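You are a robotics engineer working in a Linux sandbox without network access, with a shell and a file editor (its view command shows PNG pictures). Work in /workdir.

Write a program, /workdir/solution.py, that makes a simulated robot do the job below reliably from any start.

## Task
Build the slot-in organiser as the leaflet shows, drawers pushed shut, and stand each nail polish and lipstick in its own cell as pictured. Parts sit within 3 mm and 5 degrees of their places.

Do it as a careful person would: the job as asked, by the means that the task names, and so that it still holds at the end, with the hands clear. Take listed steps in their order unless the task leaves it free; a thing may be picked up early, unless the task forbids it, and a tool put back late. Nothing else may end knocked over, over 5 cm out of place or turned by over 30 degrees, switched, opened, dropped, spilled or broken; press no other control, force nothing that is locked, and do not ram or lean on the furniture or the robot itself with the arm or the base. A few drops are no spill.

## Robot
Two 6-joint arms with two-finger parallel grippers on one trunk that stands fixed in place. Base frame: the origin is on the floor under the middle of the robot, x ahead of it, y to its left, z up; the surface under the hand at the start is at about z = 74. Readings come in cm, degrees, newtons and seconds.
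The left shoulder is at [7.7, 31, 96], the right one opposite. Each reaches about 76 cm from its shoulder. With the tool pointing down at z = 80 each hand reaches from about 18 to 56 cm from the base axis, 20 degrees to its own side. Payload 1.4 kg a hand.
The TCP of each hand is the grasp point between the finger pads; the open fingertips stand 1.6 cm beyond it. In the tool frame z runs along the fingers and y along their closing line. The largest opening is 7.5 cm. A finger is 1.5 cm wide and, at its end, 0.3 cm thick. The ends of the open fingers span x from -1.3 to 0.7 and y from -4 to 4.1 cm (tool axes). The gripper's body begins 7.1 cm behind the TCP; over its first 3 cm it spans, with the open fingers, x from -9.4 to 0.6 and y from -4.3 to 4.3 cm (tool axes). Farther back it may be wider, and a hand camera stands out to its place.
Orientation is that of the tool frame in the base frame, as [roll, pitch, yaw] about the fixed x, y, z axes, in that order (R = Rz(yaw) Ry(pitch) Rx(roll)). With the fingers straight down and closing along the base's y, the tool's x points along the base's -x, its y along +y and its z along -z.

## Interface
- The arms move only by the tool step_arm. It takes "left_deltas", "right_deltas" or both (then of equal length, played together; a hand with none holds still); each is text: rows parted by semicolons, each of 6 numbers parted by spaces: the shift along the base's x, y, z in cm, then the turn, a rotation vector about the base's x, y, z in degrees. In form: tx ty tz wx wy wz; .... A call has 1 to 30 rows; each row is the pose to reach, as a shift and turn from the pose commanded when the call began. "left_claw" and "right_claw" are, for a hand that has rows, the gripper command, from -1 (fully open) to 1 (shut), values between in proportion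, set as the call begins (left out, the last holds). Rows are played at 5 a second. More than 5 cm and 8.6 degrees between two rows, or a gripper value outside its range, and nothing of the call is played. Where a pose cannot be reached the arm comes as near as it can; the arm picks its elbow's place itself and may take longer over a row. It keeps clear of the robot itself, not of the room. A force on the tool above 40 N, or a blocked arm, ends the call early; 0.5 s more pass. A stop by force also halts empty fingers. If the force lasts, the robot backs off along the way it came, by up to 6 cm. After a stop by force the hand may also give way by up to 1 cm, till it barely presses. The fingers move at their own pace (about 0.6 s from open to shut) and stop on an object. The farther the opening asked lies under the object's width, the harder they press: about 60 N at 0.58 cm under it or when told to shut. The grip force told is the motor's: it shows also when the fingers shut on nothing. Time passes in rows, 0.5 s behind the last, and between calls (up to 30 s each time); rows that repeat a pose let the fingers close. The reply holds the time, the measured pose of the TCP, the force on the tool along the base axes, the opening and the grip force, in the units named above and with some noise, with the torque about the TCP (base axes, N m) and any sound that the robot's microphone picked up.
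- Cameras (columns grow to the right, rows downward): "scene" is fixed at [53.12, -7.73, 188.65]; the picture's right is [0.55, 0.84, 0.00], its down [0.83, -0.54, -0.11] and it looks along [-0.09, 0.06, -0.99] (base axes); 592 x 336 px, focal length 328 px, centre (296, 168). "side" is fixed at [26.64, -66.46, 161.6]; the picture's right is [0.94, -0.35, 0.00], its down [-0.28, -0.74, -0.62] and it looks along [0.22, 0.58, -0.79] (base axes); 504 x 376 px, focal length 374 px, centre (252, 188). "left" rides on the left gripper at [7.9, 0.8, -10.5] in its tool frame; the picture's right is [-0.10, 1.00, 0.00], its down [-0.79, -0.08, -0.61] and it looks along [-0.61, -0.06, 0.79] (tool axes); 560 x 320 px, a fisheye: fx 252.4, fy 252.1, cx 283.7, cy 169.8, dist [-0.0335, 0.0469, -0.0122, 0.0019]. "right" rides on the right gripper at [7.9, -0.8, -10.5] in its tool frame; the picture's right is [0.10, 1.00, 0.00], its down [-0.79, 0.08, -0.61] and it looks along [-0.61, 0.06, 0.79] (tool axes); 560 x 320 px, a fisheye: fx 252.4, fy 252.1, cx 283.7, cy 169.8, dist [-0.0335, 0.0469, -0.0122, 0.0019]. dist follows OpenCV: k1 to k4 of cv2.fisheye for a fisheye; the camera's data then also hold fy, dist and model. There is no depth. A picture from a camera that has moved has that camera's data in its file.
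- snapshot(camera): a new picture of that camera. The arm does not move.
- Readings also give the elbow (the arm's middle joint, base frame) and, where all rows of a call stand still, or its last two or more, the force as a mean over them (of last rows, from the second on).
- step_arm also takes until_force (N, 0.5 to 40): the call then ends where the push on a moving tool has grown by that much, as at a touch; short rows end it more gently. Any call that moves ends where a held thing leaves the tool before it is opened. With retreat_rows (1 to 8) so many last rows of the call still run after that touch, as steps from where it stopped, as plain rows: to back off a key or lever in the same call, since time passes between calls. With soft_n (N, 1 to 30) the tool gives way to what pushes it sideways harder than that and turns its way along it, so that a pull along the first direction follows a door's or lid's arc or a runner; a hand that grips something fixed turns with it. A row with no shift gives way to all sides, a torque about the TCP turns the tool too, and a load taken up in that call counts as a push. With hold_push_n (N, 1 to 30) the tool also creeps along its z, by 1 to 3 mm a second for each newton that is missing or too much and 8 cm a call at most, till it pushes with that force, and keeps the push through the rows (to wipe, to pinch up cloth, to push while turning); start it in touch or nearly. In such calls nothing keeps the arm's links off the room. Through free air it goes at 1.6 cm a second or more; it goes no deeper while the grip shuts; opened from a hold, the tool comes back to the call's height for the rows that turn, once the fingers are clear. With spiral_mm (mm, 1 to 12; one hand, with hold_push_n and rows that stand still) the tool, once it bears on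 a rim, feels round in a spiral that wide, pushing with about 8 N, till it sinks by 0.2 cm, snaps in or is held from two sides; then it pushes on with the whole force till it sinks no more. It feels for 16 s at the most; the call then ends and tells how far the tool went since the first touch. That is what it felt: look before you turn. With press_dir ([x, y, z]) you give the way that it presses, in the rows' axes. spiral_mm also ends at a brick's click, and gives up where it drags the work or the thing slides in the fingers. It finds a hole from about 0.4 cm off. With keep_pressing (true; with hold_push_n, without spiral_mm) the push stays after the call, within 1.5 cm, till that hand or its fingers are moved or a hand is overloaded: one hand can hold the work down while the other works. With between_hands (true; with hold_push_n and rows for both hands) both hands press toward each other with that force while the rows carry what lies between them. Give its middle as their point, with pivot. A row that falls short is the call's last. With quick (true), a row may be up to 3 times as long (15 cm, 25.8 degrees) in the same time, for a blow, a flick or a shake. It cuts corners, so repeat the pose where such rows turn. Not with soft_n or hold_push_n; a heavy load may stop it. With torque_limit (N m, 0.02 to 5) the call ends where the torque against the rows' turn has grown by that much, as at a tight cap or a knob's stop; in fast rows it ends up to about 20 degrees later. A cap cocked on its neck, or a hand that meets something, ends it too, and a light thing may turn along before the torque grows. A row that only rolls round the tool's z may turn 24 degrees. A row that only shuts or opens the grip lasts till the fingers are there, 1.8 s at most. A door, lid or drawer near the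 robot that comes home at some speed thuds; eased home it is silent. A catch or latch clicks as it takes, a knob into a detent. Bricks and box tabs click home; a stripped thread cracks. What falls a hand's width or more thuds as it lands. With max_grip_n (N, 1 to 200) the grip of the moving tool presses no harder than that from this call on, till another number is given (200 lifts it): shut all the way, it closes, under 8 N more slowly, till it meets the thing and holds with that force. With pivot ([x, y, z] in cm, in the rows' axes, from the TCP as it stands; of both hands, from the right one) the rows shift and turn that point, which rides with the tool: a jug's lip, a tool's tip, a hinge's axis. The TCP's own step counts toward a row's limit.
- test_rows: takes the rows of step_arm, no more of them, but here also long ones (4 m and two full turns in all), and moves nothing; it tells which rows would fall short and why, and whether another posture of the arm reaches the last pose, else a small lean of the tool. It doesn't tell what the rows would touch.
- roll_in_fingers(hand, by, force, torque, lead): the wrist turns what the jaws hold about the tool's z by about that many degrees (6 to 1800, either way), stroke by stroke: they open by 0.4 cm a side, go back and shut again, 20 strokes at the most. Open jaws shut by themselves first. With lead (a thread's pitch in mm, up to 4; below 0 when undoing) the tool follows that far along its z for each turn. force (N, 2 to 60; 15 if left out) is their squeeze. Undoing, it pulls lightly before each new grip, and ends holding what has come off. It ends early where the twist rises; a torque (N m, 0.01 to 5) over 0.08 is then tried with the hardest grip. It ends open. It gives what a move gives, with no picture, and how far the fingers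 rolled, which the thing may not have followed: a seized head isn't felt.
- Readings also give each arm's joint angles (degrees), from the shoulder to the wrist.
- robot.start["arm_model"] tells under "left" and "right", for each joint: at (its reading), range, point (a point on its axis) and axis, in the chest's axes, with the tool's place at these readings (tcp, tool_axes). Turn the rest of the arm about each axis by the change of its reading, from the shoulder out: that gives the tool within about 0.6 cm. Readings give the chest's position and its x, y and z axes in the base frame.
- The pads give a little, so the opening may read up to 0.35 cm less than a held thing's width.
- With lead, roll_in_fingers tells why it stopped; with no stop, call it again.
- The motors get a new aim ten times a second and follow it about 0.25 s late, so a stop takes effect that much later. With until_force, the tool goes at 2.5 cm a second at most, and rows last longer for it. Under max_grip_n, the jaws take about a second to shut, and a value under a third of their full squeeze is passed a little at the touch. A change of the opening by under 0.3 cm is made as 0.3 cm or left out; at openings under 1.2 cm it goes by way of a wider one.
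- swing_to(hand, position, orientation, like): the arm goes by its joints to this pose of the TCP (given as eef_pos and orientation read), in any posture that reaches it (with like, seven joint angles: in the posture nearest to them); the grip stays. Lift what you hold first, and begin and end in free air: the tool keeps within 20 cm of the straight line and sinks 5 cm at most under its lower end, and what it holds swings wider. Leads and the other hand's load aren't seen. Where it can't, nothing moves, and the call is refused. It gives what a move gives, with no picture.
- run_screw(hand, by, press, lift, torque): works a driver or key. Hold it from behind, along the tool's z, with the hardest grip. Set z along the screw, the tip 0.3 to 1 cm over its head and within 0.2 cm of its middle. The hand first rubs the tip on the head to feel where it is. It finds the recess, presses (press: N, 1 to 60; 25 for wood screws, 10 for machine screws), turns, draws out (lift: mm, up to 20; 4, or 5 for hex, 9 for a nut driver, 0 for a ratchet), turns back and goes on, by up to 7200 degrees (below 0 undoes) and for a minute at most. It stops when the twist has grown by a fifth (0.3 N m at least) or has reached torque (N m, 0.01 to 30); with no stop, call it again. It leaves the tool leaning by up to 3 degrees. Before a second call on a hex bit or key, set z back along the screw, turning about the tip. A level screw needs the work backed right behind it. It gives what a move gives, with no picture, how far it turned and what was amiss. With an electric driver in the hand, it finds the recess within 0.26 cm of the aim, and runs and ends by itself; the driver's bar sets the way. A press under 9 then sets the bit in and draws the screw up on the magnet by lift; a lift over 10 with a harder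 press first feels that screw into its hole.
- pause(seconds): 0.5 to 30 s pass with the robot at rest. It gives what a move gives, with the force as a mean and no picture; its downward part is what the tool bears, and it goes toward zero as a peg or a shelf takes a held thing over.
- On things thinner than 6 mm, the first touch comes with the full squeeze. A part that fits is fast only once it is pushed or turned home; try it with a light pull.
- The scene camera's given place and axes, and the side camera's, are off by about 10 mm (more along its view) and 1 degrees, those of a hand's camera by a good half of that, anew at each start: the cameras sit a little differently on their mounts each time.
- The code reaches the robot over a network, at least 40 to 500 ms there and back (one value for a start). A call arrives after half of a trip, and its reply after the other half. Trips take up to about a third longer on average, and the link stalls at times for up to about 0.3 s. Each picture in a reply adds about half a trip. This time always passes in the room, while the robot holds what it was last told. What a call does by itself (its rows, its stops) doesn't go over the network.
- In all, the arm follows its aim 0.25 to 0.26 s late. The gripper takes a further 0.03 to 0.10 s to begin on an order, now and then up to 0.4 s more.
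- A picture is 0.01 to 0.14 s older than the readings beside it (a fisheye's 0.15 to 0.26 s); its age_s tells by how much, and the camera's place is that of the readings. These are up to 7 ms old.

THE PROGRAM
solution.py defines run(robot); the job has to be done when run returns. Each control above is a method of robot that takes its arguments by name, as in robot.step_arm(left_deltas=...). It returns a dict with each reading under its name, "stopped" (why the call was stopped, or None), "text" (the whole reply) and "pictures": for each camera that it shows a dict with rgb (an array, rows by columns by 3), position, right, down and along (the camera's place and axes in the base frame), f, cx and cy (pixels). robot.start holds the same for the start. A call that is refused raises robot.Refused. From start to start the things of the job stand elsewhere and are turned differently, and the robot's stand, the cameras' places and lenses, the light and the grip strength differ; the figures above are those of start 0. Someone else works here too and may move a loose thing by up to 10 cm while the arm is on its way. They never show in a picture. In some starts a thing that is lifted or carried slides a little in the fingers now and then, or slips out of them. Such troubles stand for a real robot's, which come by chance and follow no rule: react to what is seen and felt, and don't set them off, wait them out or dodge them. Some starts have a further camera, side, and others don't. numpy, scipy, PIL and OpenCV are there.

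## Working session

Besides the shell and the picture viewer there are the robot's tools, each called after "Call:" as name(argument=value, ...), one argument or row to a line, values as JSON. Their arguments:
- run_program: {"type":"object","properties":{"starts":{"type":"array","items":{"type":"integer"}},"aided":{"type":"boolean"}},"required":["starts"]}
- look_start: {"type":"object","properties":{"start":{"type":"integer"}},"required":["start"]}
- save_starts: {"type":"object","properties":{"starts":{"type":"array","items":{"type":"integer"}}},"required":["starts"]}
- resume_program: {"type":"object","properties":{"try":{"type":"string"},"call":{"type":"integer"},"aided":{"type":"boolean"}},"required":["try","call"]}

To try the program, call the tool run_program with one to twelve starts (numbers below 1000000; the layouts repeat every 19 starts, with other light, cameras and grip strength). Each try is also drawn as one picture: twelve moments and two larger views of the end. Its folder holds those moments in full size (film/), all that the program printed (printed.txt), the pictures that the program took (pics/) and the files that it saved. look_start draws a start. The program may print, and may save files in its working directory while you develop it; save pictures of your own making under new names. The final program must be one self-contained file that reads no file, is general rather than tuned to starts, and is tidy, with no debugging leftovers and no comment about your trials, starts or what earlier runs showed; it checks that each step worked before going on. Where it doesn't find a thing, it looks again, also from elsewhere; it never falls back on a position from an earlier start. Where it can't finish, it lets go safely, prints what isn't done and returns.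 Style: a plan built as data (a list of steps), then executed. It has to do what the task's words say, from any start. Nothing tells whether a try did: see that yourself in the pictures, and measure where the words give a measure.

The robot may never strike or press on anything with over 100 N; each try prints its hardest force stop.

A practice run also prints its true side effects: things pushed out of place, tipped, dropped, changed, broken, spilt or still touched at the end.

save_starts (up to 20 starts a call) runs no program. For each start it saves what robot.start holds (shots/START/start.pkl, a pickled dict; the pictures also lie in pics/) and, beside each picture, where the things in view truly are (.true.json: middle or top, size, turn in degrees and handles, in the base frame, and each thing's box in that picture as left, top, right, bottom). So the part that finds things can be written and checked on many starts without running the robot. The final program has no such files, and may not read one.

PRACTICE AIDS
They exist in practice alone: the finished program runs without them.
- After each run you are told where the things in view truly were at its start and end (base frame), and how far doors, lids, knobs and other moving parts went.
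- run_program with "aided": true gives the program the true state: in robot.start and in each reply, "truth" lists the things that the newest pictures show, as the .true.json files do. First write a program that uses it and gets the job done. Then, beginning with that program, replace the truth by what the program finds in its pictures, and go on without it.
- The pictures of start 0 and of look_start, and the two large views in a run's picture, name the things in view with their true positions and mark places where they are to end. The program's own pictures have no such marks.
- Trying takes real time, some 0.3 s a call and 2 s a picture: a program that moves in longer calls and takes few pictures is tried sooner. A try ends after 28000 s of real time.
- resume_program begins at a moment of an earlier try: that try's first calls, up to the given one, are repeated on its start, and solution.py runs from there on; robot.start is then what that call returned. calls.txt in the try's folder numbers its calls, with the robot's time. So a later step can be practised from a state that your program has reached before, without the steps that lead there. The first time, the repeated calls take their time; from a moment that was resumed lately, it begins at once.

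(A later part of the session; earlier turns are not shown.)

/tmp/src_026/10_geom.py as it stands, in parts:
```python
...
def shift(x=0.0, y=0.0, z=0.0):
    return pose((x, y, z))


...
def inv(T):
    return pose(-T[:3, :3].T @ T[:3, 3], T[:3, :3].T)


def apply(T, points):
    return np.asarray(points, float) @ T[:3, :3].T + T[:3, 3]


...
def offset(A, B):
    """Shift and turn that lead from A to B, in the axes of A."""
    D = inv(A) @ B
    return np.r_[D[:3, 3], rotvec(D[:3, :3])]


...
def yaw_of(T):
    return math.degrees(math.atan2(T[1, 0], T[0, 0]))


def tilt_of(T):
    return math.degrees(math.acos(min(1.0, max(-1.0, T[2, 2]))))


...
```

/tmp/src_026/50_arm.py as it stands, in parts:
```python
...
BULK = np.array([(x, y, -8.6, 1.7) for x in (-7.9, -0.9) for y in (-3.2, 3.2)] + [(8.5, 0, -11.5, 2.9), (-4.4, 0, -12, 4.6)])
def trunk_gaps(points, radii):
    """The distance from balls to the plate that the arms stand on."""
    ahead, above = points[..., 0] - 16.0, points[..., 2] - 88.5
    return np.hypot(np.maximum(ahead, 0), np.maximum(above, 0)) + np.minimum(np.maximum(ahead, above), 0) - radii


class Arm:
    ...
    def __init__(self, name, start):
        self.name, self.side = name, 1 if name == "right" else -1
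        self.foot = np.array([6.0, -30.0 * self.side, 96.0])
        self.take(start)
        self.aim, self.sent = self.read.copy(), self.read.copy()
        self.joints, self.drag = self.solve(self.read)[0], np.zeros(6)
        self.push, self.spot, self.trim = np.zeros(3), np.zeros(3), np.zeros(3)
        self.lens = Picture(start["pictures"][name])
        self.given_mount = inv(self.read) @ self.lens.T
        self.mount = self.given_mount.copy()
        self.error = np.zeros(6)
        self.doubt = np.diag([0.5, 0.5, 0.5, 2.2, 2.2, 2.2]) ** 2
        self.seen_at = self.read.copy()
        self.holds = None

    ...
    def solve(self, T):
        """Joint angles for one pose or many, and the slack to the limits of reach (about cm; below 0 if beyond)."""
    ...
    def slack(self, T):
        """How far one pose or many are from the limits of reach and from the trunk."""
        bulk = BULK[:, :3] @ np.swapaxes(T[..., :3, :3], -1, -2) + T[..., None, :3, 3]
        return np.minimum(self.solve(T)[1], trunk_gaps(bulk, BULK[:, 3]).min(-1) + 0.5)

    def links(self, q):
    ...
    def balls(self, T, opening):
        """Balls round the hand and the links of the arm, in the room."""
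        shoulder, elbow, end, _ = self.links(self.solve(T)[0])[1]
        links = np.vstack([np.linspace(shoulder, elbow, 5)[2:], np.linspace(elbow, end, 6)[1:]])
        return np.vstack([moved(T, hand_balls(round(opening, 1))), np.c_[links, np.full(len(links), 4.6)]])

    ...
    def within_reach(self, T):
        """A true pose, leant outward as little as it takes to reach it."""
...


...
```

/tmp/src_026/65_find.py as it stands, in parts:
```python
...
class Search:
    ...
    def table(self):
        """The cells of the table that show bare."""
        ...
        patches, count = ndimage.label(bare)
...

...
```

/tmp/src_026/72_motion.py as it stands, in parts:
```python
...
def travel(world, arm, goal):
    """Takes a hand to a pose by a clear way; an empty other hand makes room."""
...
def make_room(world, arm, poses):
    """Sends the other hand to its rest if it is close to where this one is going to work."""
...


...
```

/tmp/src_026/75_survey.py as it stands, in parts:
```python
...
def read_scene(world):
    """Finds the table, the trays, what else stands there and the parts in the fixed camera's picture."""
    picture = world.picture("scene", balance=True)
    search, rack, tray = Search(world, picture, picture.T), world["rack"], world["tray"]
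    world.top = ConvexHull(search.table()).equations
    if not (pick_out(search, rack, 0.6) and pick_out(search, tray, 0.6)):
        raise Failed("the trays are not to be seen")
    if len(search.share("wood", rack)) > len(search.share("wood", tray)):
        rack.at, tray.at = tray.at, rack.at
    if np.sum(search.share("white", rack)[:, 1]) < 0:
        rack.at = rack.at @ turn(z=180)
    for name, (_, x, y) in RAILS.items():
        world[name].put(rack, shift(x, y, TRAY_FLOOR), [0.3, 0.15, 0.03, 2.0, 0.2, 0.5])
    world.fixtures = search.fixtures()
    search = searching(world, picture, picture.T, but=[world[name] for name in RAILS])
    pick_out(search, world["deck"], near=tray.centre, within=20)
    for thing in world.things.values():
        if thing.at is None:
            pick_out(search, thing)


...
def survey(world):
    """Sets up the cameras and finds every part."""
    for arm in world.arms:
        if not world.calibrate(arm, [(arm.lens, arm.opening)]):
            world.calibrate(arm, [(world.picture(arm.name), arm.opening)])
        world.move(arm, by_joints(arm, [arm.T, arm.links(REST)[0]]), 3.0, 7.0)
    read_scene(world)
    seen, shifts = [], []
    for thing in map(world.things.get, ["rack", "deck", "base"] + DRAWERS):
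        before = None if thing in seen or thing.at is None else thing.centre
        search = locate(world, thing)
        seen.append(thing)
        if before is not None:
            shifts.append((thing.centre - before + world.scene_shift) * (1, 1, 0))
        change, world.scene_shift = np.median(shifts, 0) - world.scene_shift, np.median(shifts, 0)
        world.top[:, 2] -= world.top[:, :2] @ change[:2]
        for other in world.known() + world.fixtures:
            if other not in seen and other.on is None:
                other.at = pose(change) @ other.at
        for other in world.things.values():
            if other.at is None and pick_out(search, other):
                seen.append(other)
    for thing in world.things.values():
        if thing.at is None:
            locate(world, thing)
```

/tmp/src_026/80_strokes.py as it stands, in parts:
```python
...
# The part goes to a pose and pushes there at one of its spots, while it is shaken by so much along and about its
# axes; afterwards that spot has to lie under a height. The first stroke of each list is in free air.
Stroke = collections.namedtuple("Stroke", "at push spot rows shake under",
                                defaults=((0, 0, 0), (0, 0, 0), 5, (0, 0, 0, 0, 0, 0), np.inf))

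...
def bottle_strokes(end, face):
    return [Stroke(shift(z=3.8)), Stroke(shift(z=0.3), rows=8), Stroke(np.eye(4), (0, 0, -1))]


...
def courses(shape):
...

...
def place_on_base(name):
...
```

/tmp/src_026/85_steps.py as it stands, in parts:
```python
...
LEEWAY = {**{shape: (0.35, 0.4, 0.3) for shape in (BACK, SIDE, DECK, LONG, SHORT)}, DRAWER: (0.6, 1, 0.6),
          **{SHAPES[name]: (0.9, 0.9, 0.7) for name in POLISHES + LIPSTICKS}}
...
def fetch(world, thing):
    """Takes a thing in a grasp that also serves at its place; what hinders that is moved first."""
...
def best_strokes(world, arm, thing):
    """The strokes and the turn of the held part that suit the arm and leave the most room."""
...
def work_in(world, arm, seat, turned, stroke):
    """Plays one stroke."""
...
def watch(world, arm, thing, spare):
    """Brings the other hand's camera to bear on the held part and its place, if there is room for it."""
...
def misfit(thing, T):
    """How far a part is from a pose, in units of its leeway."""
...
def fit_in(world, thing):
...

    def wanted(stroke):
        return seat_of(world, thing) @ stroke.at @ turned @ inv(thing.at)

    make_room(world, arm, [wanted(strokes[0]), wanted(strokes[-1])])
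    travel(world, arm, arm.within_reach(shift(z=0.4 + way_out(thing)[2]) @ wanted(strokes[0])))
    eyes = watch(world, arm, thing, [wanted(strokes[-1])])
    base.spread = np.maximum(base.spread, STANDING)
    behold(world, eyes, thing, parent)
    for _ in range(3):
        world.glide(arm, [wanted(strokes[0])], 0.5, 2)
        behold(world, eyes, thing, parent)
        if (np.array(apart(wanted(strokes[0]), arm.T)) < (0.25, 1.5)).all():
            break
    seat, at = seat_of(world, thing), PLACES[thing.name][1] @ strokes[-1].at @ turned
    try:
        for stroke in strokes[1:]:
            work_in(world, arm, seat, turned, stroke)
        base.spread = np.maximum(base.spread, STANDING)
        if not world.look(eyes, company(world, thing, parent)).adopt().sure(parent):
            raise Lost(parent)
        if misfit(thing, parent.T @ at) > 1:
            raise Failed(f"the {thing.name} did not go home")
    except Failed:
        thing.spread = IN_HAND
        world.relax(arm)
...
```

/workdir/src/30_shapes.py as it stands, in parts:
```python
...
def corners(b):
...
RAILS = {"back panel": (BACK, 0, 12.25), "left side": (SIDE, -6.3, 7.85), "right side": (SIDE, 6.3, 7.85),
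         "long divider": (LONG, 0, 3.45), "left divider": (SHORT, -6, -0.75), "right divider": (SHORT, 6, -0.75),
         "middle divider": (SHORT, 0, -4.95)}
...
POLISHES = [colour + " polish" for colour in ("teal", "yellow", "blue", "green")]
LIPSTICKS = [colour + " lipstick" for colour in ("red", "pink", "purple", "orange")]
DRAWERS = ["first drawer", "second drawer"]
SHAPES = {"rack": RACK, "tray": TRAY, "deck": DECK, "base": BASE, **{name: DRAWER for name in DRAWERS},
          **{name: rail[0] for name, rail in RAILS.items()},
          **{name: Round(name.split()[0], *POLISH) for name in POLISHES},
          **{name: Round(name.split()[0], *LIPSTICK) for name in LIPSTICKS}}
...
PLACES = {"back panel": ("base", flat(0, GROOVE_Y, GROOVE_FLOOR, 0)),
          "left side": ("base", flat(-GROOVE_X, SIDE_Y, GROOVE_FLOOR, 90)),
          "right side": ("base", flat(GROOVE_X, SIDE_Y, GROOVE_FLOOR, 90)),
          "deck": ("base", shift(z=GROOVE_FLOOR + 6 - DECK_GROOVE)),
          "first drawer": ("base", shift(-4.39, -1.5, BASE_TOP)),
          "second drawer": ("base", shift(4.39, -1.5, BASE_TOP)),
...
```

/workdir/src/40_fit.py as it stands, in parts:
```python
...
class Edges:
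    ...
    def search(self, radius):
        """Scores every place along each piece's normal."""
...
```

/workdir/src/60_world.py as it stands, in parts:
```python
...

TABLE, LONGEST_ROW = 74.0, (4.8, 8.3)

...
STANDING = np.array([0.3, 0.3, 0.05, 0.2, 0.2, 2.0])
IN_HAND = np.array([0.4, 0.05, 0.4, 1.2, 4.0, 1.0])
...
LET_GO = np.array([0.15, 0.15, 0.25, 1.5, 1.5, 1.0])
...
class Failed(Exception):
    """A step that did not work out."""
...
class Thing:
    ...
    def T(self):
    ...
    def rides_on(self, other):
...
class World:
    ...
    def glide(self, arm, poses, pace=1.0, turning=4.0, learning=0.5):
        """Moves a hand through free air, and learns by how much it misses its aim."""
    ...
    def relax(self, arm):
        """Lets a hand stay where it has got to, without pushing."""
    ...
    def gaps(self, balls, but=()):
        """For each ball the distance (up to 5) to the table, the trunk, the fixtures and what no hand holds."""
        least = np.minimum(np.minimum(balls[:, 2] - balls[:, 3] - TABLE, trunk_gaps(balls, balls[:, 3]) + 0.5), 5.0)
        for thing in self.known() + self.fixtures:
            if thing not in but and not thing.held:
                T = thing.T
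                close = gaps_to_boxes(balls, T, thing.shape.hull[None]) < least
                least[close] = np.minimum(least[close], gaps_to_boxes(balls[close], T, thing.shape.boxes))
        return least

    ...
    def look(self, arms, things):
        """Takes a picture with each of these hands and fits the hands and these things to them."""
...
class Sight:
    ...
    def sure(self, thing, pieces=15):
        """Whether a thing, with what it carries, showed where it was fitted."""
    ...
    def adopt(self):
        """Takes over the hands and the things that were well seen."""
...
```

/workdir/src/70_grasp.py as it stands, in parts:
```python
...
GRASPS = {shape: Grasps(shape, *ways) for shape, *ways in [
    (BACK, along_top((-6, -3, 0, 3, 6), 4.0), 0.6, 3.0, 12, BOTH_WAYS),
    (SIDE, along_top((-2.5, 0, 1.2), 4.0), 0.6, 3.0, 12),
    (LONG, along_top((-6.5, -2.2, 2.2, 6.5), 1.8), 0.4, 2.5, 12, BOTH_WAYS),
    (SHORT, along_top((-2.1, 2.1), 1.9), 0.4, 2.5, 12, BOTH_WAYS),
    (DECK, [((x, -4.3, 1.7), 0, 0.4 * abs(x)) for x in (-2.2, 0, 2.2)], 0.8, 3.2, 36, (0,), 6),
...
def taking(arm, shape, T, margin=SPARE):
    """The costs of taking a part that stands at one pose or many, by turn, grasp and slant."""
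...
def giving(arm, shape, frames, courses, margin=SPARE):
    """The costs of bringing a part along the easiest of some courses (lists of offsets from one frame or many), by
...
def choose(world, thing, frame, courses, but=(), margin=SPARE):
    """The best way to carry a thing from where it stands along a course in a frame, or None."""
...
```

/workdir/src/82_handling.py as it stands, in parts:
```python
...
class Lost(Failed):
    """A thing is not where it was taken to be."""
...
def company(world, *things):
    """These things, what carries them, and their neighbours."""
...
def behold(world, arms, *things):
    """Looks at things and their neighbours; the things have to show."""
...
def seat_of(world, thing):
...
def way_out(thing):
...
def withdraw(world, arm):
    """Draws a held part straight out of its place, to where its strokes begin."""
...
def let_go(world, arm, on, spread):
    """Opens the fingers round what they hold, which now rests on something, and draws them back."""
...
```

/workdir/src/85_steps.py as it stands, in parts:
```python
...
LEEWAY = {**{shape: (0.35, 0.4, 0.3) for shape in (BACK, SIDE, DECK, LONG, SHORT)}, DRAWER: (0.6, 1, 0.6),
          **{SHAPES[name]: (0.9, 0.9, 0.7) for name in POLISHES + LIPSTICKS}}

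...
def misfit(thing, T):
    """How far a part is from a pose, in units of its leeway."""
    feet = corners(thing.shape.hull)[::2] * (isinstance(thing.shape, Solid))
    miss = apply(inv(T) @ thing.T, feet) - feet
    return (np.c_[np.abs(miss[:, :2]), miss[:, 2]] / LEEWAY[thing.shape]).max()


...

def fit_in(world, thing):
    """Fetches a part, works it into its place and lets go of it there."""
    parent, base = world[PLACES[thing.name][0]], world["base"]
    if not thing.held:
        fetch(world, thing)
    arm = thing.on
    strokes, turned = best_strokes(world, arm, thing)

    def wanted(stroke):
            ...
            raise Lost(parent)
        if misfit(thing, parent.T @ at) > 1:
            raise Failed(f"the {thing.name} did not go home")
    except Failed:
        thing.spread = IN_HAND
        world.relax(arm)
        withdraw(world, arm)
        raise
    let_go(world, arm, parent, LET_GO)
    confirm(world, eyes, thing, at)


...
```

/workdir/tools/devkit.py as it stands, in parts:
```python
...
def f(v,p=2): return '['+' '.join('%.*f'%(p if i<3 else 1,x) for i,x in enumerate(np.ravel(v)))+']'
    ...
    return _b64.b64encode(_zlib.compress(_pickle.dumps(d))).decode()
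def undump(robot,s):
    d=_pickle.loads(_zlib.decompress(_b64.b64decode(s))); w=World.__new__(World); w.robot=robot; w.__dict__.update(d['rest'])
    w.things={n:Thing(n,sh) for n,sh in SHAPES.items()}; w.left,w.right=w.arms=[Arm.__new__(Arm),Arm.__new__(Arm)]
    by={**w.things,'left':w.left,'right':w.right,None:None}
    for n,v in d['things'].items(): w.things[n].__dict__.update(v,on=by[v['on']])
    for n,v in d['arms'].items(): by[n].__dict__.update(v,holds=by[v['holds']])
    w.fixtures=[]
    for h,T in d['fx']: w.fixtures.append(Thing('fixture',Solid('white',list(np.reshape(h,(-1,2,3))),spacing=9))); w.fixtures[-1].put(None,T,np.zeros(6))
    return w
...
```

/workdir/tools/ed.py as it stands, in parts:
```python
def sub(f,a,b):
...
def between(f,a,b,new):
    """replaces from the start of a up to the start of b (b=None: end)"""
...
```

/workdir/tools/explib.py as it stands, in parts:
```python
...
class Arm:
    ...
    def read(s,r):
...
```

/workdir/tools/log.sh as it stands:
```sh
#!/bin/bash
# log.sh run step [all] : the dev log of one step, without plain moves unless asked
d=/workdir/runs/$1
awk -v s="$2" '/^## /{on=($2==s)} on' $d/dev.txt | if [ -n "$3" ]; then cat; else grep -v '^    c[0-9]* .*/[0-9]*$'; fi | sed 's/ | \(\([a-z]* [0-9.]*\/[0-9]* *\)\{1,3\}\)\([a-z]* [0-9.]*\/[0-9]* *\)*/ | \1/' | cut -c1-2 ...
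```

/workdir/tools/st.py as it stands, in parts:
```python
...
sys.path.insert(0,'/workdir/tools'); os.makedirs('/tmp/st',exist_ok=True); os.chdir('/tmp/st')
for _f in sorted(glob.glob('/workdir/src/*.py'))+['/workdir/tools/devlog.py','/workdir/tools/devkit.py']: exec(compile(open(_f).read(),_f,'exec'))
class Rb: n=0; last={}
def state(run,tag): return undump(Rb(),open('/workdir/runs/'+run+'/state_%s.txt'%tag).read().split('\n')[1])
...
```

View /workdir/v/m.png

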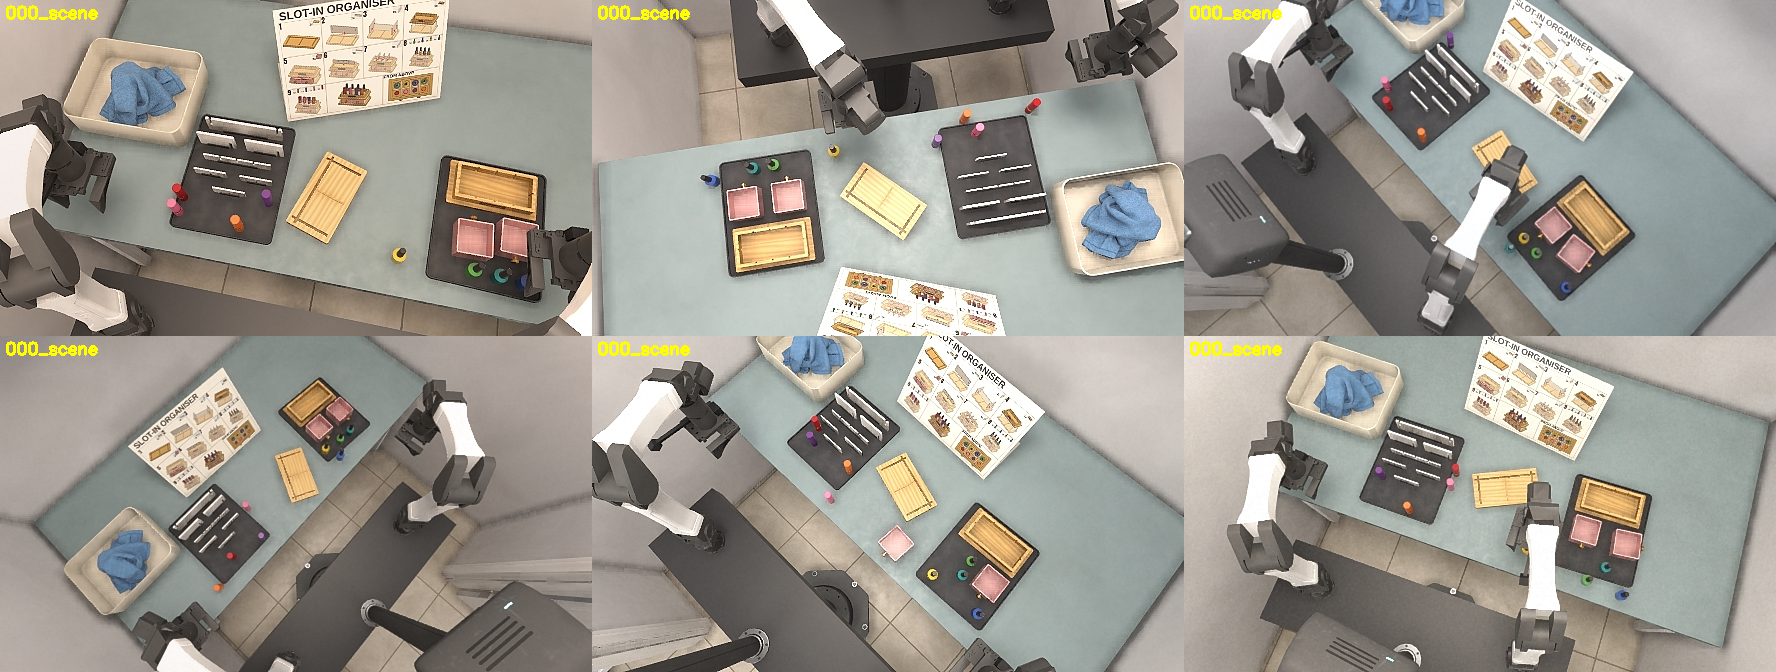

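```bash
cd /workdir; cat > /tmp/e1.py <<'EOF'
exec(open('/workdir/tools/ed.py').read())
# walls
sub('src/50_arm.py','''        self.foot = np.array([6.0, -30.0 * self.side, 96.0])
''','''        self.foot, self.wall = np.array([6.0, -30.0 * self.side, 96.0]), -100.0 * self.side
''')
sub('src/50_arm.py','''        """How far one pose or many are from the limits of reach and from the trunk."""
        bulk = BULK[:, :3] @ np.swapaxes(T[..., :3, :3], -1, -2) + T[..., None, :3, 3]
        return np.minimum(self.solve(T)[1], trunk_gaps(bulk, BULK[:, 3]).min(-1) + 0.5)
''','''        """How far one pose or many are from the limits of reach, from the trunk and from the wall."""
        bulk = BULK[:, :3] @ np.swapaxes(T[..., :3, :3], -1, -2) + T[..., None, :3, 3]
        gaps = np.minimum(trunk_gaps(bulk, BULK[:, 3]) + 0.5, self.wall_gaps(bulk, BULK[:, 3]) - 5)
        return np.minimum(self.solve(T)[1], gaps.min(-1))

    def wall_gaps(self, points, radii):
        """The distance from balls to the wall at this arm's end of the table."""
        return self.side * (points[..., 1] - self.wall) - radii - 2
''')
sub('src/60_world.py','''TABLE, LONGEST_ROW = 74.0, (4.8, 8.3)''','''TABLE, TABLE_LENGTH, LONGEST_ROW = 74.0, 160.0, (4.8, 8.3)''')
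sub('src/60_world.py','''        """For each ball the distance (up to 5) to the table, the trunk, the fixtures and what no hand holds."""
        least = np.minimum(np.minimum(balls[:, 2] - balls[:, 3] - TABLE, trunk_gaps(balls, balls[:, 3]) + 0.5), 5.0)
''','''        """For each ball the distance (up to 5) to the table, the walls, the trunk and what no hand holds."""
        least = np.min([balls[:, 2] - balls[:, 3] - TABLE, trunk_gaps(balls, balls[:, 3]) + 0.5]
                       + [arm.wall_gaps(balls, balls[:, 3]) for arm in self.arms], 0).clip(max=5)
''')
sub('src/75_survey.py','''    world.top = ConvexHull(search.table()).equations
''','''    cells = search.table()
    world.top, world.left.wall = ConvexHull(cells[cells[:, 0] < 90]).equations, float(cells[:, 1].max())
    world.right.wall = world.left.wall - TABLE_LENGTH
''')
sub('src/75_survey.py','''        world.top[:, 2] -= world.top[:, :2] @ change[:2]
''','''        world.top[:, 2] -= world.top[:, :2] @ change[:2]
        for arm in world.arms:
            arm.wall += change[1]
''')
# bottles
sub('src/80_strokes.py','''# axes; afterwards that spot has to lie under a height. The first stroke of each list is in free air.
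Stroke = collections.namedtuple("Stroke", "at push spot rows shake under",
                                defaults=((0, 0, 0), (0, 0, 0), 5, (0, 0, 0, 0, 0, 0), np.inf))''',
'''# axes; afterwards that spot has to lie under a height, or the part is lined up by sight to within so many cm.
# The first stroke of each list is in free air.
Stroke = collections.namedtuple("Stroke", "at push spot rows shake under within",
                                defaults=((0, 0, 0), (0, 0, 0), 5, (0, 0, 0, 0, 0, 0), np.inf, None))''')
sub('src/80_strokes.py','''Stroke(shift(z=0.3), rows=8), Stroke(np.eye(4), (0, 0, -1))]''','''Stroke(shift(z=0.45), rows=8, within=0.12), Stroke(shift(z=-0.1))]''')
sub('src/85_steps.py','''          **{SHAPES[name]: (0.9, 0.9, 0.7) for name in POLISHES + LIPSTICKS}}''','''          **{SHAPES[name]: (0.26, 0.26, 0.6) for name in POLISHES + LIPSTICKS}}''')
sub('src/85_steps.py','''    """How far a part is from a pose, in units of its leeway."""
    feet = corners(thing.shape.hull)[::2] * (isinstance(thing.shape, Solid))
    miss = apply(inv(T) @ thing.T, feet) - feet
    return (np.c_[np.abs(miss[:, :2]), miss[:, 2]] / LEEWAY[thing.shape]).max()
''','''    """How far a part is from a pose, in units of its leeway. A bottle gets more of it with each attempt."""
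    feet, leeway = corners(thing.shape.hull)[::2], np.array(LEEWAY[thing.shape])
    if isinstance(thing.shape, Round):
        feet, leeway = np.zeros((1, 3)), leeway + (0.12, 0.12, 0) * np.maximum(0, thing.attempts - 2)
    miss = apply(inv(T) @ thing.T, feet) - feet
    return (np.c_[np.abs(miss[:, :2]), miss[:, 2]] / leeway).max()
''')
between('src/85_steps.py','def fit_in(world, thing):','    let_go(world, arm, parent, LET_GO)','''def line_up(world, eyes, thing, at, within):
    """Brings a held part to a pose at its place, by sight."""
    for _ in range(4):
        behold(world, eyes, thing, world[PLACES[thing.name][0]])
        miss = offset(seat_of(world, thing) @ at, thing.T) * (1, 1, 0.5, 1, 1, 1)
        if np.linalg.norm(miss[:3]) < within and np.linalg.norm(miss[3:]) < 1.5:
            break
        world.glide(thing.on, [seat_of(world, thing) @ at @ inv(thing.at)], 0.5, 2)


def fit_in(world, thing):
    """Fetches a part, works it into its place and lets go of it there."""
    parent, base = world[PLACES[thing.name][0]], world["base"]
    if not thing.held:
        fetch(world, thing)
    arm = thing.on
    strokes, turned = best_strokes(world, arm, thing)
    first, last = (seat_of(world, thing) @ strokes[k].at @ turned @ inv(thing.at) for k in (0, -1))
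    make_room(world, arm, [first, last])
    travel(world, arm, arm.within_reach(shift(z=0.4 + way_out(thing)[2]) @ first))
    eyes, at = watch(world, arm, thing, [last]), PLACES[thing.name][1] @ strokes[-1].at @ turned
    base.spread = np.maximum(base.spread, STANDING)
    line_up(world, eyes, thing, strokes[0].at @ turned, 0.25)
    try:
        for stroke in strokes[1:]:
            work_in(world, arm, seat_of(world, thing), turned, stroke)
            if stroke.within:
                line_up(world, eyes, thing, stroke.at @ turned, stroke.within)
        base.spread = np.maximum(base.spread, STANDING)
        if not world.look(eyes, company(world, thing, parent)).adopt().sure(parent):
            raise Lost(parent)
        if misfit(thing, parent.T @ at) > 1:
            raise Failed(f"the {thing.name} did not go home")
    except Failed:
        thing.spread = IN_HAND
        world.relax(arm)
        withdraw(world, arm)
        raise
''')
EOF
python3 /tmp/e1.py; cat src/10_geom.py | sed -n 1,127p; for r in 026_start5 026_start13 026_start12; do echo $r; cat runs/$r/printed.txt | cut -c1-150 | tail -14; done
```

```text
import collections
import functools
import itertools
import math

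import cv2
import numpy as np
from scipy import ndimage
from scipy.spatial import ConvexHull, cKDTree
from scipy.spatial.distance import cdist
from scipy.spatial.transform import Rotation

# ----------------------------------------------------------------------------------------------
# Poses: 4 x 4 matrices, in centimetres and degrees
# ----------------------------------------------------------------------------------------------

RAD = math.pi / 180
UP = np.array([0.0, 0.0, 1.0])


def unit(v):
    v = np.asarray(v, float)
    return v / (np.linalg.norm(v, axis=-1, keepdims=True) + 1e-12)


def rot(vector):
    """The rotation matrix of a rotation vector in degrees."""
    v = np.asarray(vector, float) * RAD
    angle = math.sqrt(v @ v)
    if angle < 1e-12:
        return np.eye(3)
    x, y, z = v / angle
    k = np.array([[0, -z, y], [z, 0, -x], [-y, x, 0]])
    return np.eye(3) + math.sin(angle) * k + (1 - math.cos(angle)) * k @ k


def rotvec(R):
    return Rotation.from_matrix(R).as_rotvec(degrees=True)


def pose(p=(0, 0, 0), R=None):
    T = np.eye(4)
    T[:3, 3] = p
    if R is not None:
        T[:3, :3] = R
    return T


def shift(x=0.0, y=0.0, z=0.0):
    return pose((x, y, z))


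def turn(x=0.0, y=0.0, z=0.0):
    return pose(R=rot((x, y, z)))


def flat(x, y, z, yaw):
    return pose((x, y, z), rot((0, 0, yaw)))


def inv(T):
    return pose(-T[:3, :3].T @ T[:3, 3], T[:3, :3].T)


def apply(T, points):
    return np.asarray(points, float) @ T[:3, :3].T + T[:3, 3]


def moved(T, balls):
    return np.c_[apply(T, balls[:, :3]), balls[:, 3]]


def about(point, vector):
    """The turn by a rotation vector about a point."""
    return pose(point, rot(vector)) @ pose(-np.asarray(point, float))


def rotated(covariance, R):
    both = np.kron(np.eye(2), R)
    return both @ covariance @ both.T


def step(six):
    return pose(six[:3], rot(six[3:]))


def offset(A, B):
    """Shift and turn that lead from A to B, in the axes of A."""
    D = inv(A) @ B
    return np.r_[D[:3, 3], rotvec(D[:3, :3])]


def blend(A, B, share):
    R = rot(share * rotvec(B[:3, :3] @ A[:3, :3].T)) @ A[:3, :3]
    return pose(A[:3, 3] + share * (B[:3, 3] - A[:3, 3]), R)


def apart(A, B):
    """Distance and angle between two poses."""
    d = offset(A, B)
    return np.linalg.norm(d[:3]), np.linalg.norm(d[3:])


def yaw_of(T):
    return math.degrees(math.atan2(T[1, 0], T[0, 0]))


def tilt_of(T):
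    return math.degrees(math.acos(min(1.0, max(-1.0, T[2, 2]))))


def wrap(angle):
    return (angle + 180.0) % 360.0 - 180.0


def skew(v):
    return np.array([[0, -v[2], v[1]], [v[2], 0, -v[0]], [-v[1], v[0], 0]])


def adjoint(T):
    """Carries a small step (cm, degrees) in the axes of T over to the outer axes."""
    A = np.zeros((6, 6))
    A[:3, :3] = A[3:, 3:] = T[:3, :3]
    A[:3, 3:] = skew(T[:3, 3]) @ T[:3, :3] * RAD
    return A


026_start5
F 6 right side c124 the right side cannot be carried to its place
F 6 right side c124 the right side cannot be carried to its place
F 6 right side c124 the right side cannot be carried to its place
F 6 right side c124 the right side cannot be carried to its place
F 6 right side c124 the right side cannot be carried to its place
F 6 right side c124 the right side cannot be carried to its place
GAVE UP 6 the right side cannot be carried to its place
026_start13
F 4 back panel c109 the back panel is not where it was
F 4 back panel c112 the back panel cannot be carried to its place
F 4 back panel c112 the back panel cannot be carried to its place
F 4 back panel c112 the back panel cannot be carried to its place
F 4 back panel c112 the back panel cannot be carried to its place
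F 4 back panel c112 the back panel cannot be carried to its place
GAVE UP 4 the back panel cannot be carried to its place
026_start12
F 5 left side c128 stopped in row 5 (left hand): the held thing left the tool; the comman
F 16 rack c437 the rack cannot be dragged to its place
F 16 rack c437 the rack cannot be dragged to its place
F 16 rack c437 the rack cannot be dragged to its place
F 16 rack c437 the rack cannot be dragged to its place
F 16 rack c437 the rack cannot be dragged to its place
F 16 rack c437 the rack cannot be dragged to its place
GAVE UP 16 the rack cannot be dragged to its place
```

```bash
cd /workdir; cat > /tmp/e2.py <<'EOF'
exec(open('/workdir/tools/ed.py').read())
between('src/85_steps.py','    for _ in range(4):\n        behold(world, eyes, thing, world[PLACES','def fit_in','''    for _ in range(3):
        world.glide(thing.on, [seat_of(world, thing) @ at @ inv(thing.at)], 0.5, 2)
        behold(world, eyes, thing, world[PLACES[thing.name][0]])
        miss = offset(seat_of(world, thing) @ at, thing.T)
        if np.linalg.norm(miss[:3] * (1, 1, 0.6)) < within and np.linalg.norm(miss[3:]) < 1.5:
            break


''')
sub('src/85_steps.py','''    line_up(world, eyes, thing, strokes[0].at @ turned, 0.25)
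''','''    behold(world, eyes, thing, parent)
    line_up(world, eyes, thing, strokes[0].at @ turned, 0.25)
''')
sub('src/85_steps.py','''            work_in(world, arm, seat_of(world, thing), turned, stroke)
            if stroke.within:
                line_up(world, eyes, thing, stroke.at @ turned, stroke.within)
''','''            if stroke.within:
                line_up(world, eyes, thing, stroke.at @ turned, stroke.within)
            else:
                work_in(world, arm, seat_of(world, thing), turned, stroke)
''')
sub('src/80_strokes.py','''Stroke(shift(z=0.45), rows=8, within=0.12)''','''Stroke(shift(z=0.45), within=0.12)''')
sub('src/80_strokes.py','''# axes; afterwards that spot has to lie under a height, or the part is lined up by sight to within so many cm.
# The first stroke of each list is in free air.''','''# axes; afterwards that spot has to lie under a height. The first stroke of each list is in free air and is lined up
# by sight, like those that tell within how many cm.''')
sub('tools/devkit.py',"    for n,v in d['arms'].items(): by[n].__dict__.update(v,holds=by[v['holds']])\n","    for n,v in d['arms'].items(): by[n].__dict__.update(v,holds=by[v['holds']]); by[n].__dict__.setdefault('wall',WALL if n=='left' else WALL-160)\n")
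sub('tools/devkit.py',"def undump(robot,s):","WALL=66.\ndef undump(robot,s):")
EOF
python3 /tmp/e2.py; cat > /tmp/t1.py <<'EOF'
exec(open('/workdir/tools/st.py').read())
for run,tag,name in [('026_start5','end','right side'),('026_start13','end','back panel')]:
    w=state(run,tag); x=w[name]; print(run,'site',f(w.site[:3,3]),yaw_of(w.site),'base',f(w['base'].T[:3,3]),yaw_of(w['base'].T),'rack',f(w['rack'].T[:3,3]),yaw_of(w['rack'].T),'near',f(w.rack_near[:3,3]),yaw_of(w.rack_near),'part',f(x.T[:3,3]),tilt_of(x.T), x.on and x.on.name)
    for m in (0.7,0.5,0.25,0.0):
        for a in w.arms:
            t=taking(a,x.shape,x.T,m).min((0,2)); g=giving(a,x.shape,seat_of(w,x),courses(x.shape),m).min(0)
            print(' ',m,a.name,np.isfinite(t).sum(),np.isfinite(g).sum(),np.isfinite(t+g).sum(),end='')
        h=choose(w,x,seat_of(w,x),courses(x.shape),margin=m); print('  ->',h and (round(h.cost,1),h.arm.name))
EOF
python3 /tmp/t1.py
```

```text
026_start5 site [42.05 -2.77 74.00] -57.714705413218496 base [41.83 -3.02 73.99] -57.265418012915255 rack [47.09 26.35 74.01] -90.52990683594071 near [47.03 26.10 74.00] -90.98499698481753 part [54.85 20.11 74.50] 4.220596095236523 rack
  0.7 left 102 0 0  0.7 right 0 21 0  -> None
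  0.5 left 102 0 0  0.5 right 0 22 0  -> None
  0.25 left 102 0 0  0.25 right 0 22 0  -> None
  0.0 left 102 0 0  0.0 right 0 22 0  -> None
026_start13 site [46.53 -12.56 74.00] -117.40357944614586 base [46.61 -12.63 74.01] -116.35655416019816 rack [42.06 15.80 74.00] -89.03720347857433 near [41.34 15.93 74.00] -89.9638113216259 part [54.29 15.86 74.50] 0.0826382742699528 rack
  0.7 left 158 0 0  0.7 right 0 80 0  -> None
  0.5 left 158 0 0  0.5 right 0 82 0  -> None
  0.25 left 158 0 0  0.25 right 2 82 2  -> None
  0.0 left 158 0 0  0.0 right 2 82 2  -> None
```

```bash
cd /workdir; cat > /tmp/t1.py <<'EOF'
exec(open('/workdir/tools/st.py').read())
def table(w,site,rack,m=0.7):
    for name in ["deck", *RAILS, *DRAWERS]:
        x=w[name]; out=[]
        if x.rides_on(w['base']): continue
        T=rack@x.at if x.on is w['rack'] else x.T
        for a in w.arms:
            t=taking(a,x.shape,T,m).min((0,2)); g=giving(a,x.shape,site@place_on_base(name),courses(x.shape),m).min(0)
            out.append('%s take %.1f give %.1f both %.1f'%(a.name[0],t.min(),g.min(),(t+g+GRASPS[x.shape].costs).min()))
        print('   %-15s'%name,' | '.join(out))
for run in ['026_start5','026_start13']:
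    w=state(run,'2'); print(run,'site',f(w.site[:3,3]),yaw_of(w.site),'near',f(w.rack_near[:3,3]),'home',f(w.rack_home[:3,3]))
    table(w,w.site,w.rack_near)
    w=state(run,'4'); print(run,'base',f(w['base'].T[:3,3]),yaw_of(w['base'].T),'rack',f(w['rack'].T[:3,3]))
    table(w,w['base'].T,w['rack'].T)
EOF
python3 /tmp/t1.py
```

```text
026_start5 site [42.00 -2.00 74.00] -59.99999999999999 near [47.03 26.10 74.00] home [51.53 26.02 74.00]
   deck            l take inf give 0.0 both inf | r take 0.3 give 0.0 both 0.4
   back panel      l take 0.3 give 0.0 both 0.6 | r take inf give 0.1 both inf
   left side       l take 0.0 give 0.0 both 0.1 | r take inf give 0.0 both inf
   right side      l take 0.1 give 0.6 both 3.9 | r take inf give 0.0 both inf
   long divider    l take 0.0 give 0.0 both 0.5 | r take 4.8 give 0.0 both 10.9
   left divider    l take 0.0 give 0.0 both 0.4 | r take inf give 0.0 both inf
   right divider   l take 0.0 give 0.1 both 0.6 | r take 0.5 give 0.0 both 5.5
   middle divider  l take 0.0 give 0.0 both 0.4 | r take 1.4 give 0.0 both 6.7
   first drawer    l take inf give 0.1 both inf | r take 0.0 give 0.0 both 0.7
   second drawer   l take inf give 0.1 both inf | r take 0.0 give 0.0 both 0.1
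026_start5 base [42.05 -2.77 74.00] -57.714705413218496 rack [47.16 26.27 74.00]
   deck            l take inf give 0.0 both inf | r take 0.3 give 0.0 both 0.4
   back panel      l take 0.4 give 0.0 both 0.8 | r take inf give 0.1 both inf
   left side       l take 0.0 give 0.0 both 0.1 | r take inf give 0.0 both inf
   right side      l take 0.0 give inf both inf | r take inf give 0.0 both inf
   long divider    l take 0.0 give 0.0 both 0.6 | r take 5.3 give 0.1 both 11.9
   left divider    l take 0.0 give 0.0 both 0.4 | r take inf give 0.0 both inf
   right divider   l take 0.0 give 0.1 both 0.8 | r take 0.7 give 0.0 both 6.0
   middle divider  l take 0.0 give 0.0 both 0.5 | r take 2.2 give 0.0 both 7.5
   first drawer    l take inf give 0.1 both inf | r take 0.0 give 0.0 both 0.4
   second drawer   l take inf give 0.0 both inf | r take 0.0 give 0.0 both 0.1
026_start13 site [46.50 -12.00 74.00] -119.99999999999999 near [41.34 15.93 74.00] home [56.34 15.94 74.00]
   deck            l take inf give 0.4 both inf | r take 3.3 give 0.0 both 4.1
   back panel      l take 0.0 give inf both inf | r take 2.3 give 0.0 both 8.1
   left side       l take 0.0 give 0.0 both 3.5 | r take inf give 0.2 both inf
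   right side      l take 0.0 give 1.2 both 6.5 | r take 0.3 give 0.0 both inf
   long divider    l take 0.0 give inf both inf | r take 0.0 give 0.0 both 3.4
   left divider    l take 0.0 give 0.0 both 2.5 | r take 0.3 give 0.0 both 5.2
   right divider   l take 0.0 give 0.0 both 3.4 | r take 0.0 give 0.0 both 1.4
   middle divider  l take 0.0 give 0.0 both 2.8 | r take 0.0 give 0.0 both 1.9
   first drawer    l take inf give 0.1 both inf | r take 0.3 give 0.0 both 0.8
   second drawer   l take inf give 0.1 both inf | r take 0.1 give 0.0 both 0.1
026_start13 base [46.61 -12.63 74.01] -116.35655416019816 rack [41.92 15.85 74.00]
   deck            l take inf give 0.2 both inf | r take 3.6 give 0.0 both 4.1
   back panel      l take 0.0 give inf both inf | r take 2.9 give 0.0 both 8.8
   left side       l take 0.0 give 0.0 both 3.5 | r take inf give 0.1 both inf
   right side      l take 0.0 give inf both inf | r take 0.1 give 0.0 both inf
   long divider    l take 0.0 give inf both inf | r take 0.0 give 0.0 both 3.4
   left divider    l take 0.0 give 0.0 both 2.5 | r take 0.3 give 0.0 both 5.3
   right divider   l take 0.0 give 0.1 both 3.6 | r take 0.0 give 0.0 both 1.5
   middle divider  l take 0.0 give 0.0 both 3.1 | r take 0.0 give 0.0 both 1.9
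   first drawer    l take inf give 0.0 both inf | r take 0.3 give 0.0 both 0.7
   second drawer   l take inf give 0.1 both inf | r take 0.1 give 0.0 both 0.1
```

```bash
cd /workdir; cat runs/026_start14/printed.txt | cut -c1-150; tools/log.sh 026_start14 2 | head -70
```

```text
F 2 base c38 the base is not where it was
F 3 rack c66 the red lipstick is not where it was
F 3 rack c85 the red lipstick is not where it was
F 4 back panel c102 the back panel is not where it was
F 7 deck c218 the base is not where it was
F 7 deck c225 the base is not where it was
F 7 deck c237 the base is not where it was
F 7 deck c244 the base is not where it was
F 7 deck c252 the base is not where it was
F 7 deck c259 the base is not where it was
GAVE UP 7 the base is not where it was
## 2 set_base base 0
  L22 0.4s l[-0.43 0.22 0.53 -0.1 -0.5 0.2] | pinlip 0.86/48 rac 0.60/44 redlip 0.69/44 
     truth pinlip err[-5.20 0.49 0.00] yaw 0.0/-21 tilt 0.0/0
  L25 0.4s l[-0.22 0.00 -0.01 -0.0 0.0 0.2] | pinlip 0.85/63 rac 0.63/50 redlip 0.83/53 
     truth pinlip err[-5.11 0.55 0.00] yaw 0.0/-21 tilt 0.0/0
  L30 0.2s l[0.32 0.42 -0.13 -0.4 -0.2 0.2] | pinlip 0.90/49 rac 0.89/18 lefdiv 0.44/8  grip[0.05 0.05 -0.18 0.4 -0.3 0.0]
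     truth pinlip err[-12.60 39.62 2.07] yaw -60.0/-21 tilt 0.9/0
  L36 0.2s l[0.27 0.20 -0.05 0.4 -0.4 -0.1] | pinlip 0.86/61 rac 0.97/17 purlip 0.88/14 
     truth pinlip err[-12.98 39.14 -0.00] yaw -60.1/-21 tilt 0.0/0
  L38 0.4s r[1.36 0.13 -0.85 1.2 0.7 -1.3] | bas 0.46/304 redlip 0.00/42 rac 0.60/47 
     truth bas err[-4.14 4.26 0.01] yaw -63.8/-65 tilt 0.1/0 redlip err[-0.05 0.54 -0.01] yaw 0.0/-21 tilt 0.0/0
  L38w 0.6s r[1.41 0.08 -0.97 1.1 1.0 -1.4] | bas 0.46/303 redlip 0.01/41 rac 0.59/47 
     truth bas err[-4.16 4.26 0.01] yaw -63.7/-65 tilt 0.1/0 redlip err[-0.06 0.56 -0.01] yaw 0.0/-21 tilt 0.0/0
FAILED the base is not where it was
== f2_0 call 38 cpu 28
## 2 set_base base 1
  find base 1.44 [59.1 -12.9 74.0] yaw 114 tilt 0
  L40 0.2s r[0.89 0.72 -0.13 1.9 1.2 -0.3] | bas 0.96/242
     truth bas err[-1.53 1.23 0.00] yaw -64.7/-65 tilt 0.1/0
  L40 0.2s r[0.00 0.22 -0.28 2.0 0.5 0.3] | bas 0.96/242
     truth bas err[-0.67 0.39 0.00] yaw -65.3/-65 tilt 0.1/0
  facing base -65 0.41
  facing base 115 -0.18
  L42 0.3s r[0.23 -0.85 0.16 -0.3 -1.8 0.3] | bas 0.93/338 tra 0.80/5 redlip 0.04/10 
     truth bas err[-1.66 0.23 0.01] yaw -64.4/-65 tilt 0.1/0
  L45 0.4s r[0.00 0.03 0.01 -0.0 0.1 -0.0] | bas 0.91/347 redlip 0.85/55
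     truth bas err[-1.60 0.22 0.01] yaw -64.5/-65 tilt 0.1/0
  L52 0.6s r[-0.15 0.35 0.30 0.4 -0.4 0.2] | bas 0.92/322 rac 0.73/41 yelpol 0.52/14 
     truth bas err[-1.73 0.22 -0.00] yaw -89.5/-89 tilt 0.0/0
  L54 0.3s r[-0.19 0.24 -0.46 0.3 -0.4 -0.6] | bas 1.00/275 rac 0.57/16 redlip 0.81/25
     truth bas err[-1.67 0.22 -0.00] yaw -89.8/-89 tilt 0.0/0
  L56 0.2s r[-0.01 -0.03 -0.04 -0.0 0.1 -0.0] | bas 0.99/297 rac 0.94/17 redlip 0.86/7
     truth bas err[-1.67 0.27 -0.00] yaw -89.9/-89 tilt 0.0/0
  L63 0.3s r[0.08 -0.03 0.05 0.0 0.0 0.2] | bas 0.99/284 rac 0.76/16 redlip 0.83/32
     truth bas err[-1.69 0.37 0.00] yaw -89.8/-89 tilt 0.0/0
== 3 call 63 cpu 41
```

```bash
cd /workdir; tools/log.sh 026_start14 3 | head -60;  tools/log.sh 026_start14 4 | head -24
```

```text
## 3 draw_near rack 0
  L66 0.4s l[-1.78 -1.32 -0.17 1.1 0.3 0.2] | redlip 0.47/32 rac 0.79/56 rigsid 0.85/15 
     truth redlip err[-1.40 0.39 -0.02] yaw 0.0/-21 tilt 0.0/0
FAILED the red lipstick is not where it was
== f3_0 call 66 cpu 43
## 3 draw_near rack 1
  find red lipstick 1.45 [52.9 7.7 74.0] yaw 0 tilt 0
  L69 0.1s l[0.01 0.09 -0.23 -0.4 -0.0 -0.0] | redlip 0.78/35
     truth redlip err[-1.74 0.21 -0.02] yaw 0.0/-21 tilt 0.0/0
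  L69 0.1s l[0.03 0.06 -0.21 -0.3 -0.0 -0.0] | redlip 0.79/34
     truth redlip err[-1.79 0.27 -0.00] yaw 0.0/-21 tilt 0.0/0
  L71 0.3s l[0.36 0.61 -0.26 -1.0 -0.2 1.1] | redlip 0.69/57 rac 0.55/22 rigsid 0.98/84 
     truth redlip err[-1.72 0.38 -0.03] yaw 0.0/-21 tilt 0.0/0
  L74 0.3s l[0.05 0.18 -0.00 -0.1 -0.0 -0.1] | redlip 0.60/72 rac 0.56/24 rigsid 0.96/104 
     truth redlip err[-1.76 0.35 -0.04] yaw 0.0/-21 tilt 0.1/0
  L79 0.3s l[0.05 -0.13 0.10 0.1 -0.1 -0.1] | redlip 0.71/62 bas 1.00/192 rac 0.48/20 grip[0.14 -0.09 -0.08 -0.8 -0.0 0.0]
     truth redlip err[-1.59 0.25 -0.14] yaw -29.6/-20 tilt 1.0/1 bas err[-1.62 0.32 0.00] yaw -89.7/-89 tilt 0.0/0
  L85 0.5s l[-0.01 -0.07 0.03 -0.0 0.1 -0.0] | redlip 0.50/74 bas 1.00/225 rac 0.51/22 
     truth redlip err[-1.80 0.40 -0.01] yaw -30.0/-21 tilt 0.0/0 bas err[-1.61 0.36 0.01] yaw -89.6/-89 tilt 0.0/0
FAILED the red lipstick is not where it was
== f3_1 call 85 cpu 46
## 3 draw_near rack 2
  find red lipstick 1.52 [49.2 2.2 74.0] yaw -0 tilt 0
  L88 0.1s l[-0.05 -0.16 -0.32 0.1 -0.2 0.1] | redlip 0.95/38
     truth redlip err[-1.82 0.17 -0.00] yaw -30.0/-21 tilt 0.0/0
  L88 0.1s l[0.02 -0.13 -0.32 0.1 0.0 -0.0] | redlip 0.94/38
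     truth redlip err[-1.98 0.20 -0.00] yaw -0.0/-21 tilt 0.0/0
  L90 0.3s l[-0.16 0.12 0.37 0.4 -1.3 -0.1] | rac 0.82/38 rigdiv 0.95/39 lefdiv 0.97/47 
     truth rigdiv err[-1.60 0.20 0.02] yaw -90.6/-90 tilt 0.8/0
  L93 0.3s l[0.06 0.01 0.04 0.1 0.0 -0.2] | rac 0.90/36 lefdiv 0.97/57 rigdiv 0.55/18 
     truth lefdiv err[-1.53 0.09 0.03] yaw -90.5/-90 tilt 0.2/0
  L100 0.3s l[-0.01 -0.04 0.02 0.1 -0.0 -0.1] | rac 0.50/36 lefdiv 0.98/56 rigdiv 0.74/25 
     truth lefdiv err[-1.61 0.26 0.01] yaw -90.0/-90 tilt 0.1/0
== 4 call 100 cpu 48
## 4 fit_in back panel 0
  L102 0.3s l[0.22 0.04 -0.19 -0.5 0.1 0.4] | bacpan 0.40/95 rac 0.49/66 lefsid 0.94/78 
     truth bacpan err[-1.72 0.36 -0.01] yaw -89.9/-90 tilt 3.9/0
FAILED the back panel is not where it was
== f4_0 call 102 cpu 49
## 4 fit_in back panel 1
  find rack 1.11 [45.4 21.8 74.0] yaw 90 tilt 0
  L105 0.4s l[-0.06 -0.04 -0.16 1.0 1.0 1.3] | rac 0.82/51 bacpan 0.59/41 lefsid 0.72/37 
     truth bacpan err[-1.15 0.52 0.00] yaw -90.6/-90 tilt 3.1/0
  L105 0.4s l[-0.08 0.10 -0.09 0.9 1.0 1.4] | rac 0.82/51 bacpan 0.60/41 lefsid 0.72/37 
     truth bacpan err[-1.00 0.48 0.01] yaw -90.6/-90 tilt 3.1/0
  L105w 0.5s l[-0.29 0.20 -0.24 1.0 1.2 2.0] | rac 0.82/51 bacpan 0.61/41 lefsid 0.72/37 
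     truth bacpan err[-1.00 0.23 -0.00] yaw -91.1/-90 tilt 3.6/0
  L108 0.4s l[-0.42 0.20 0.10 1.4 0.5 0.1] | bacpan 0.96/95 rac 0.71/46 lefsid 0.95/45 
     truth bacpan err[-1.08 0.28 0.01] yaw -90.4/-90 tilt 2.2/0
  L111 0.3s l[-0.10 -0.02 0.08 -0.0 -0.1 -0.2] | bacpan 0.98/109 rac 0.81/44 lefsid 0.93/31 
     truth bacpan err[-1.08 0.12 0.01] yaw -90.6/-90 tilt 2.3/0
  L120 0.7s l[-0.94 -0.33 0.45 -1.2 0.5 0.0] r[0.12 -0.25 0.47 1.1 -0.1 2.8] | bacpan 0.85/177 bas 0.98/334 redlip 0.91/53 grip[0.24 -0.01 0.15 -0.1 0.7 -0.0]
     truth bacpan err[-1.55 0.56 0.08] yaw 90.2/90 tilt 8.7/8 bas err[-1.48 0.57 0.04] yaw -89.6/-89 tilt 0.0/0
  L123 0.5s l[-0.06 -0.07 -0.06 0.0 -0.1 0.2] r[-0.01 -0.02 0.04 -0.1 -0.0 -0.0] | bacpan 0.81/175 bas 0.97/336 redlip 0.91/77 grip[-0.03 -0.00 -0.04 -0.1 0.1 0.0]
     truth bacpan err[-1.49 0.50 0.12] yaw 89.9/90 tilt 7.5/7 bas err[-1.47 0.58 0.06] yaw -89.6/-89 tilt 0.0/0
   stroke spot [0.39 0.11 0.59] want [0.45 0.30 0.70] rot [5.6 -3.9 -0.0] want [6.0 -4.0 -0.0]
   stroke spot [0.53 -0.36 0.05] want [0.45 -0.15 0.40] rot [5.4 -4.1 0.3] want [6.0 -4.0 -0.0]
   stroke spot [0.10 -0.21 0.10] want [0.20 0.00 0.10] rot [-0.2 -3.7 0.3] want [0.0 -4.0 0.0]
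```

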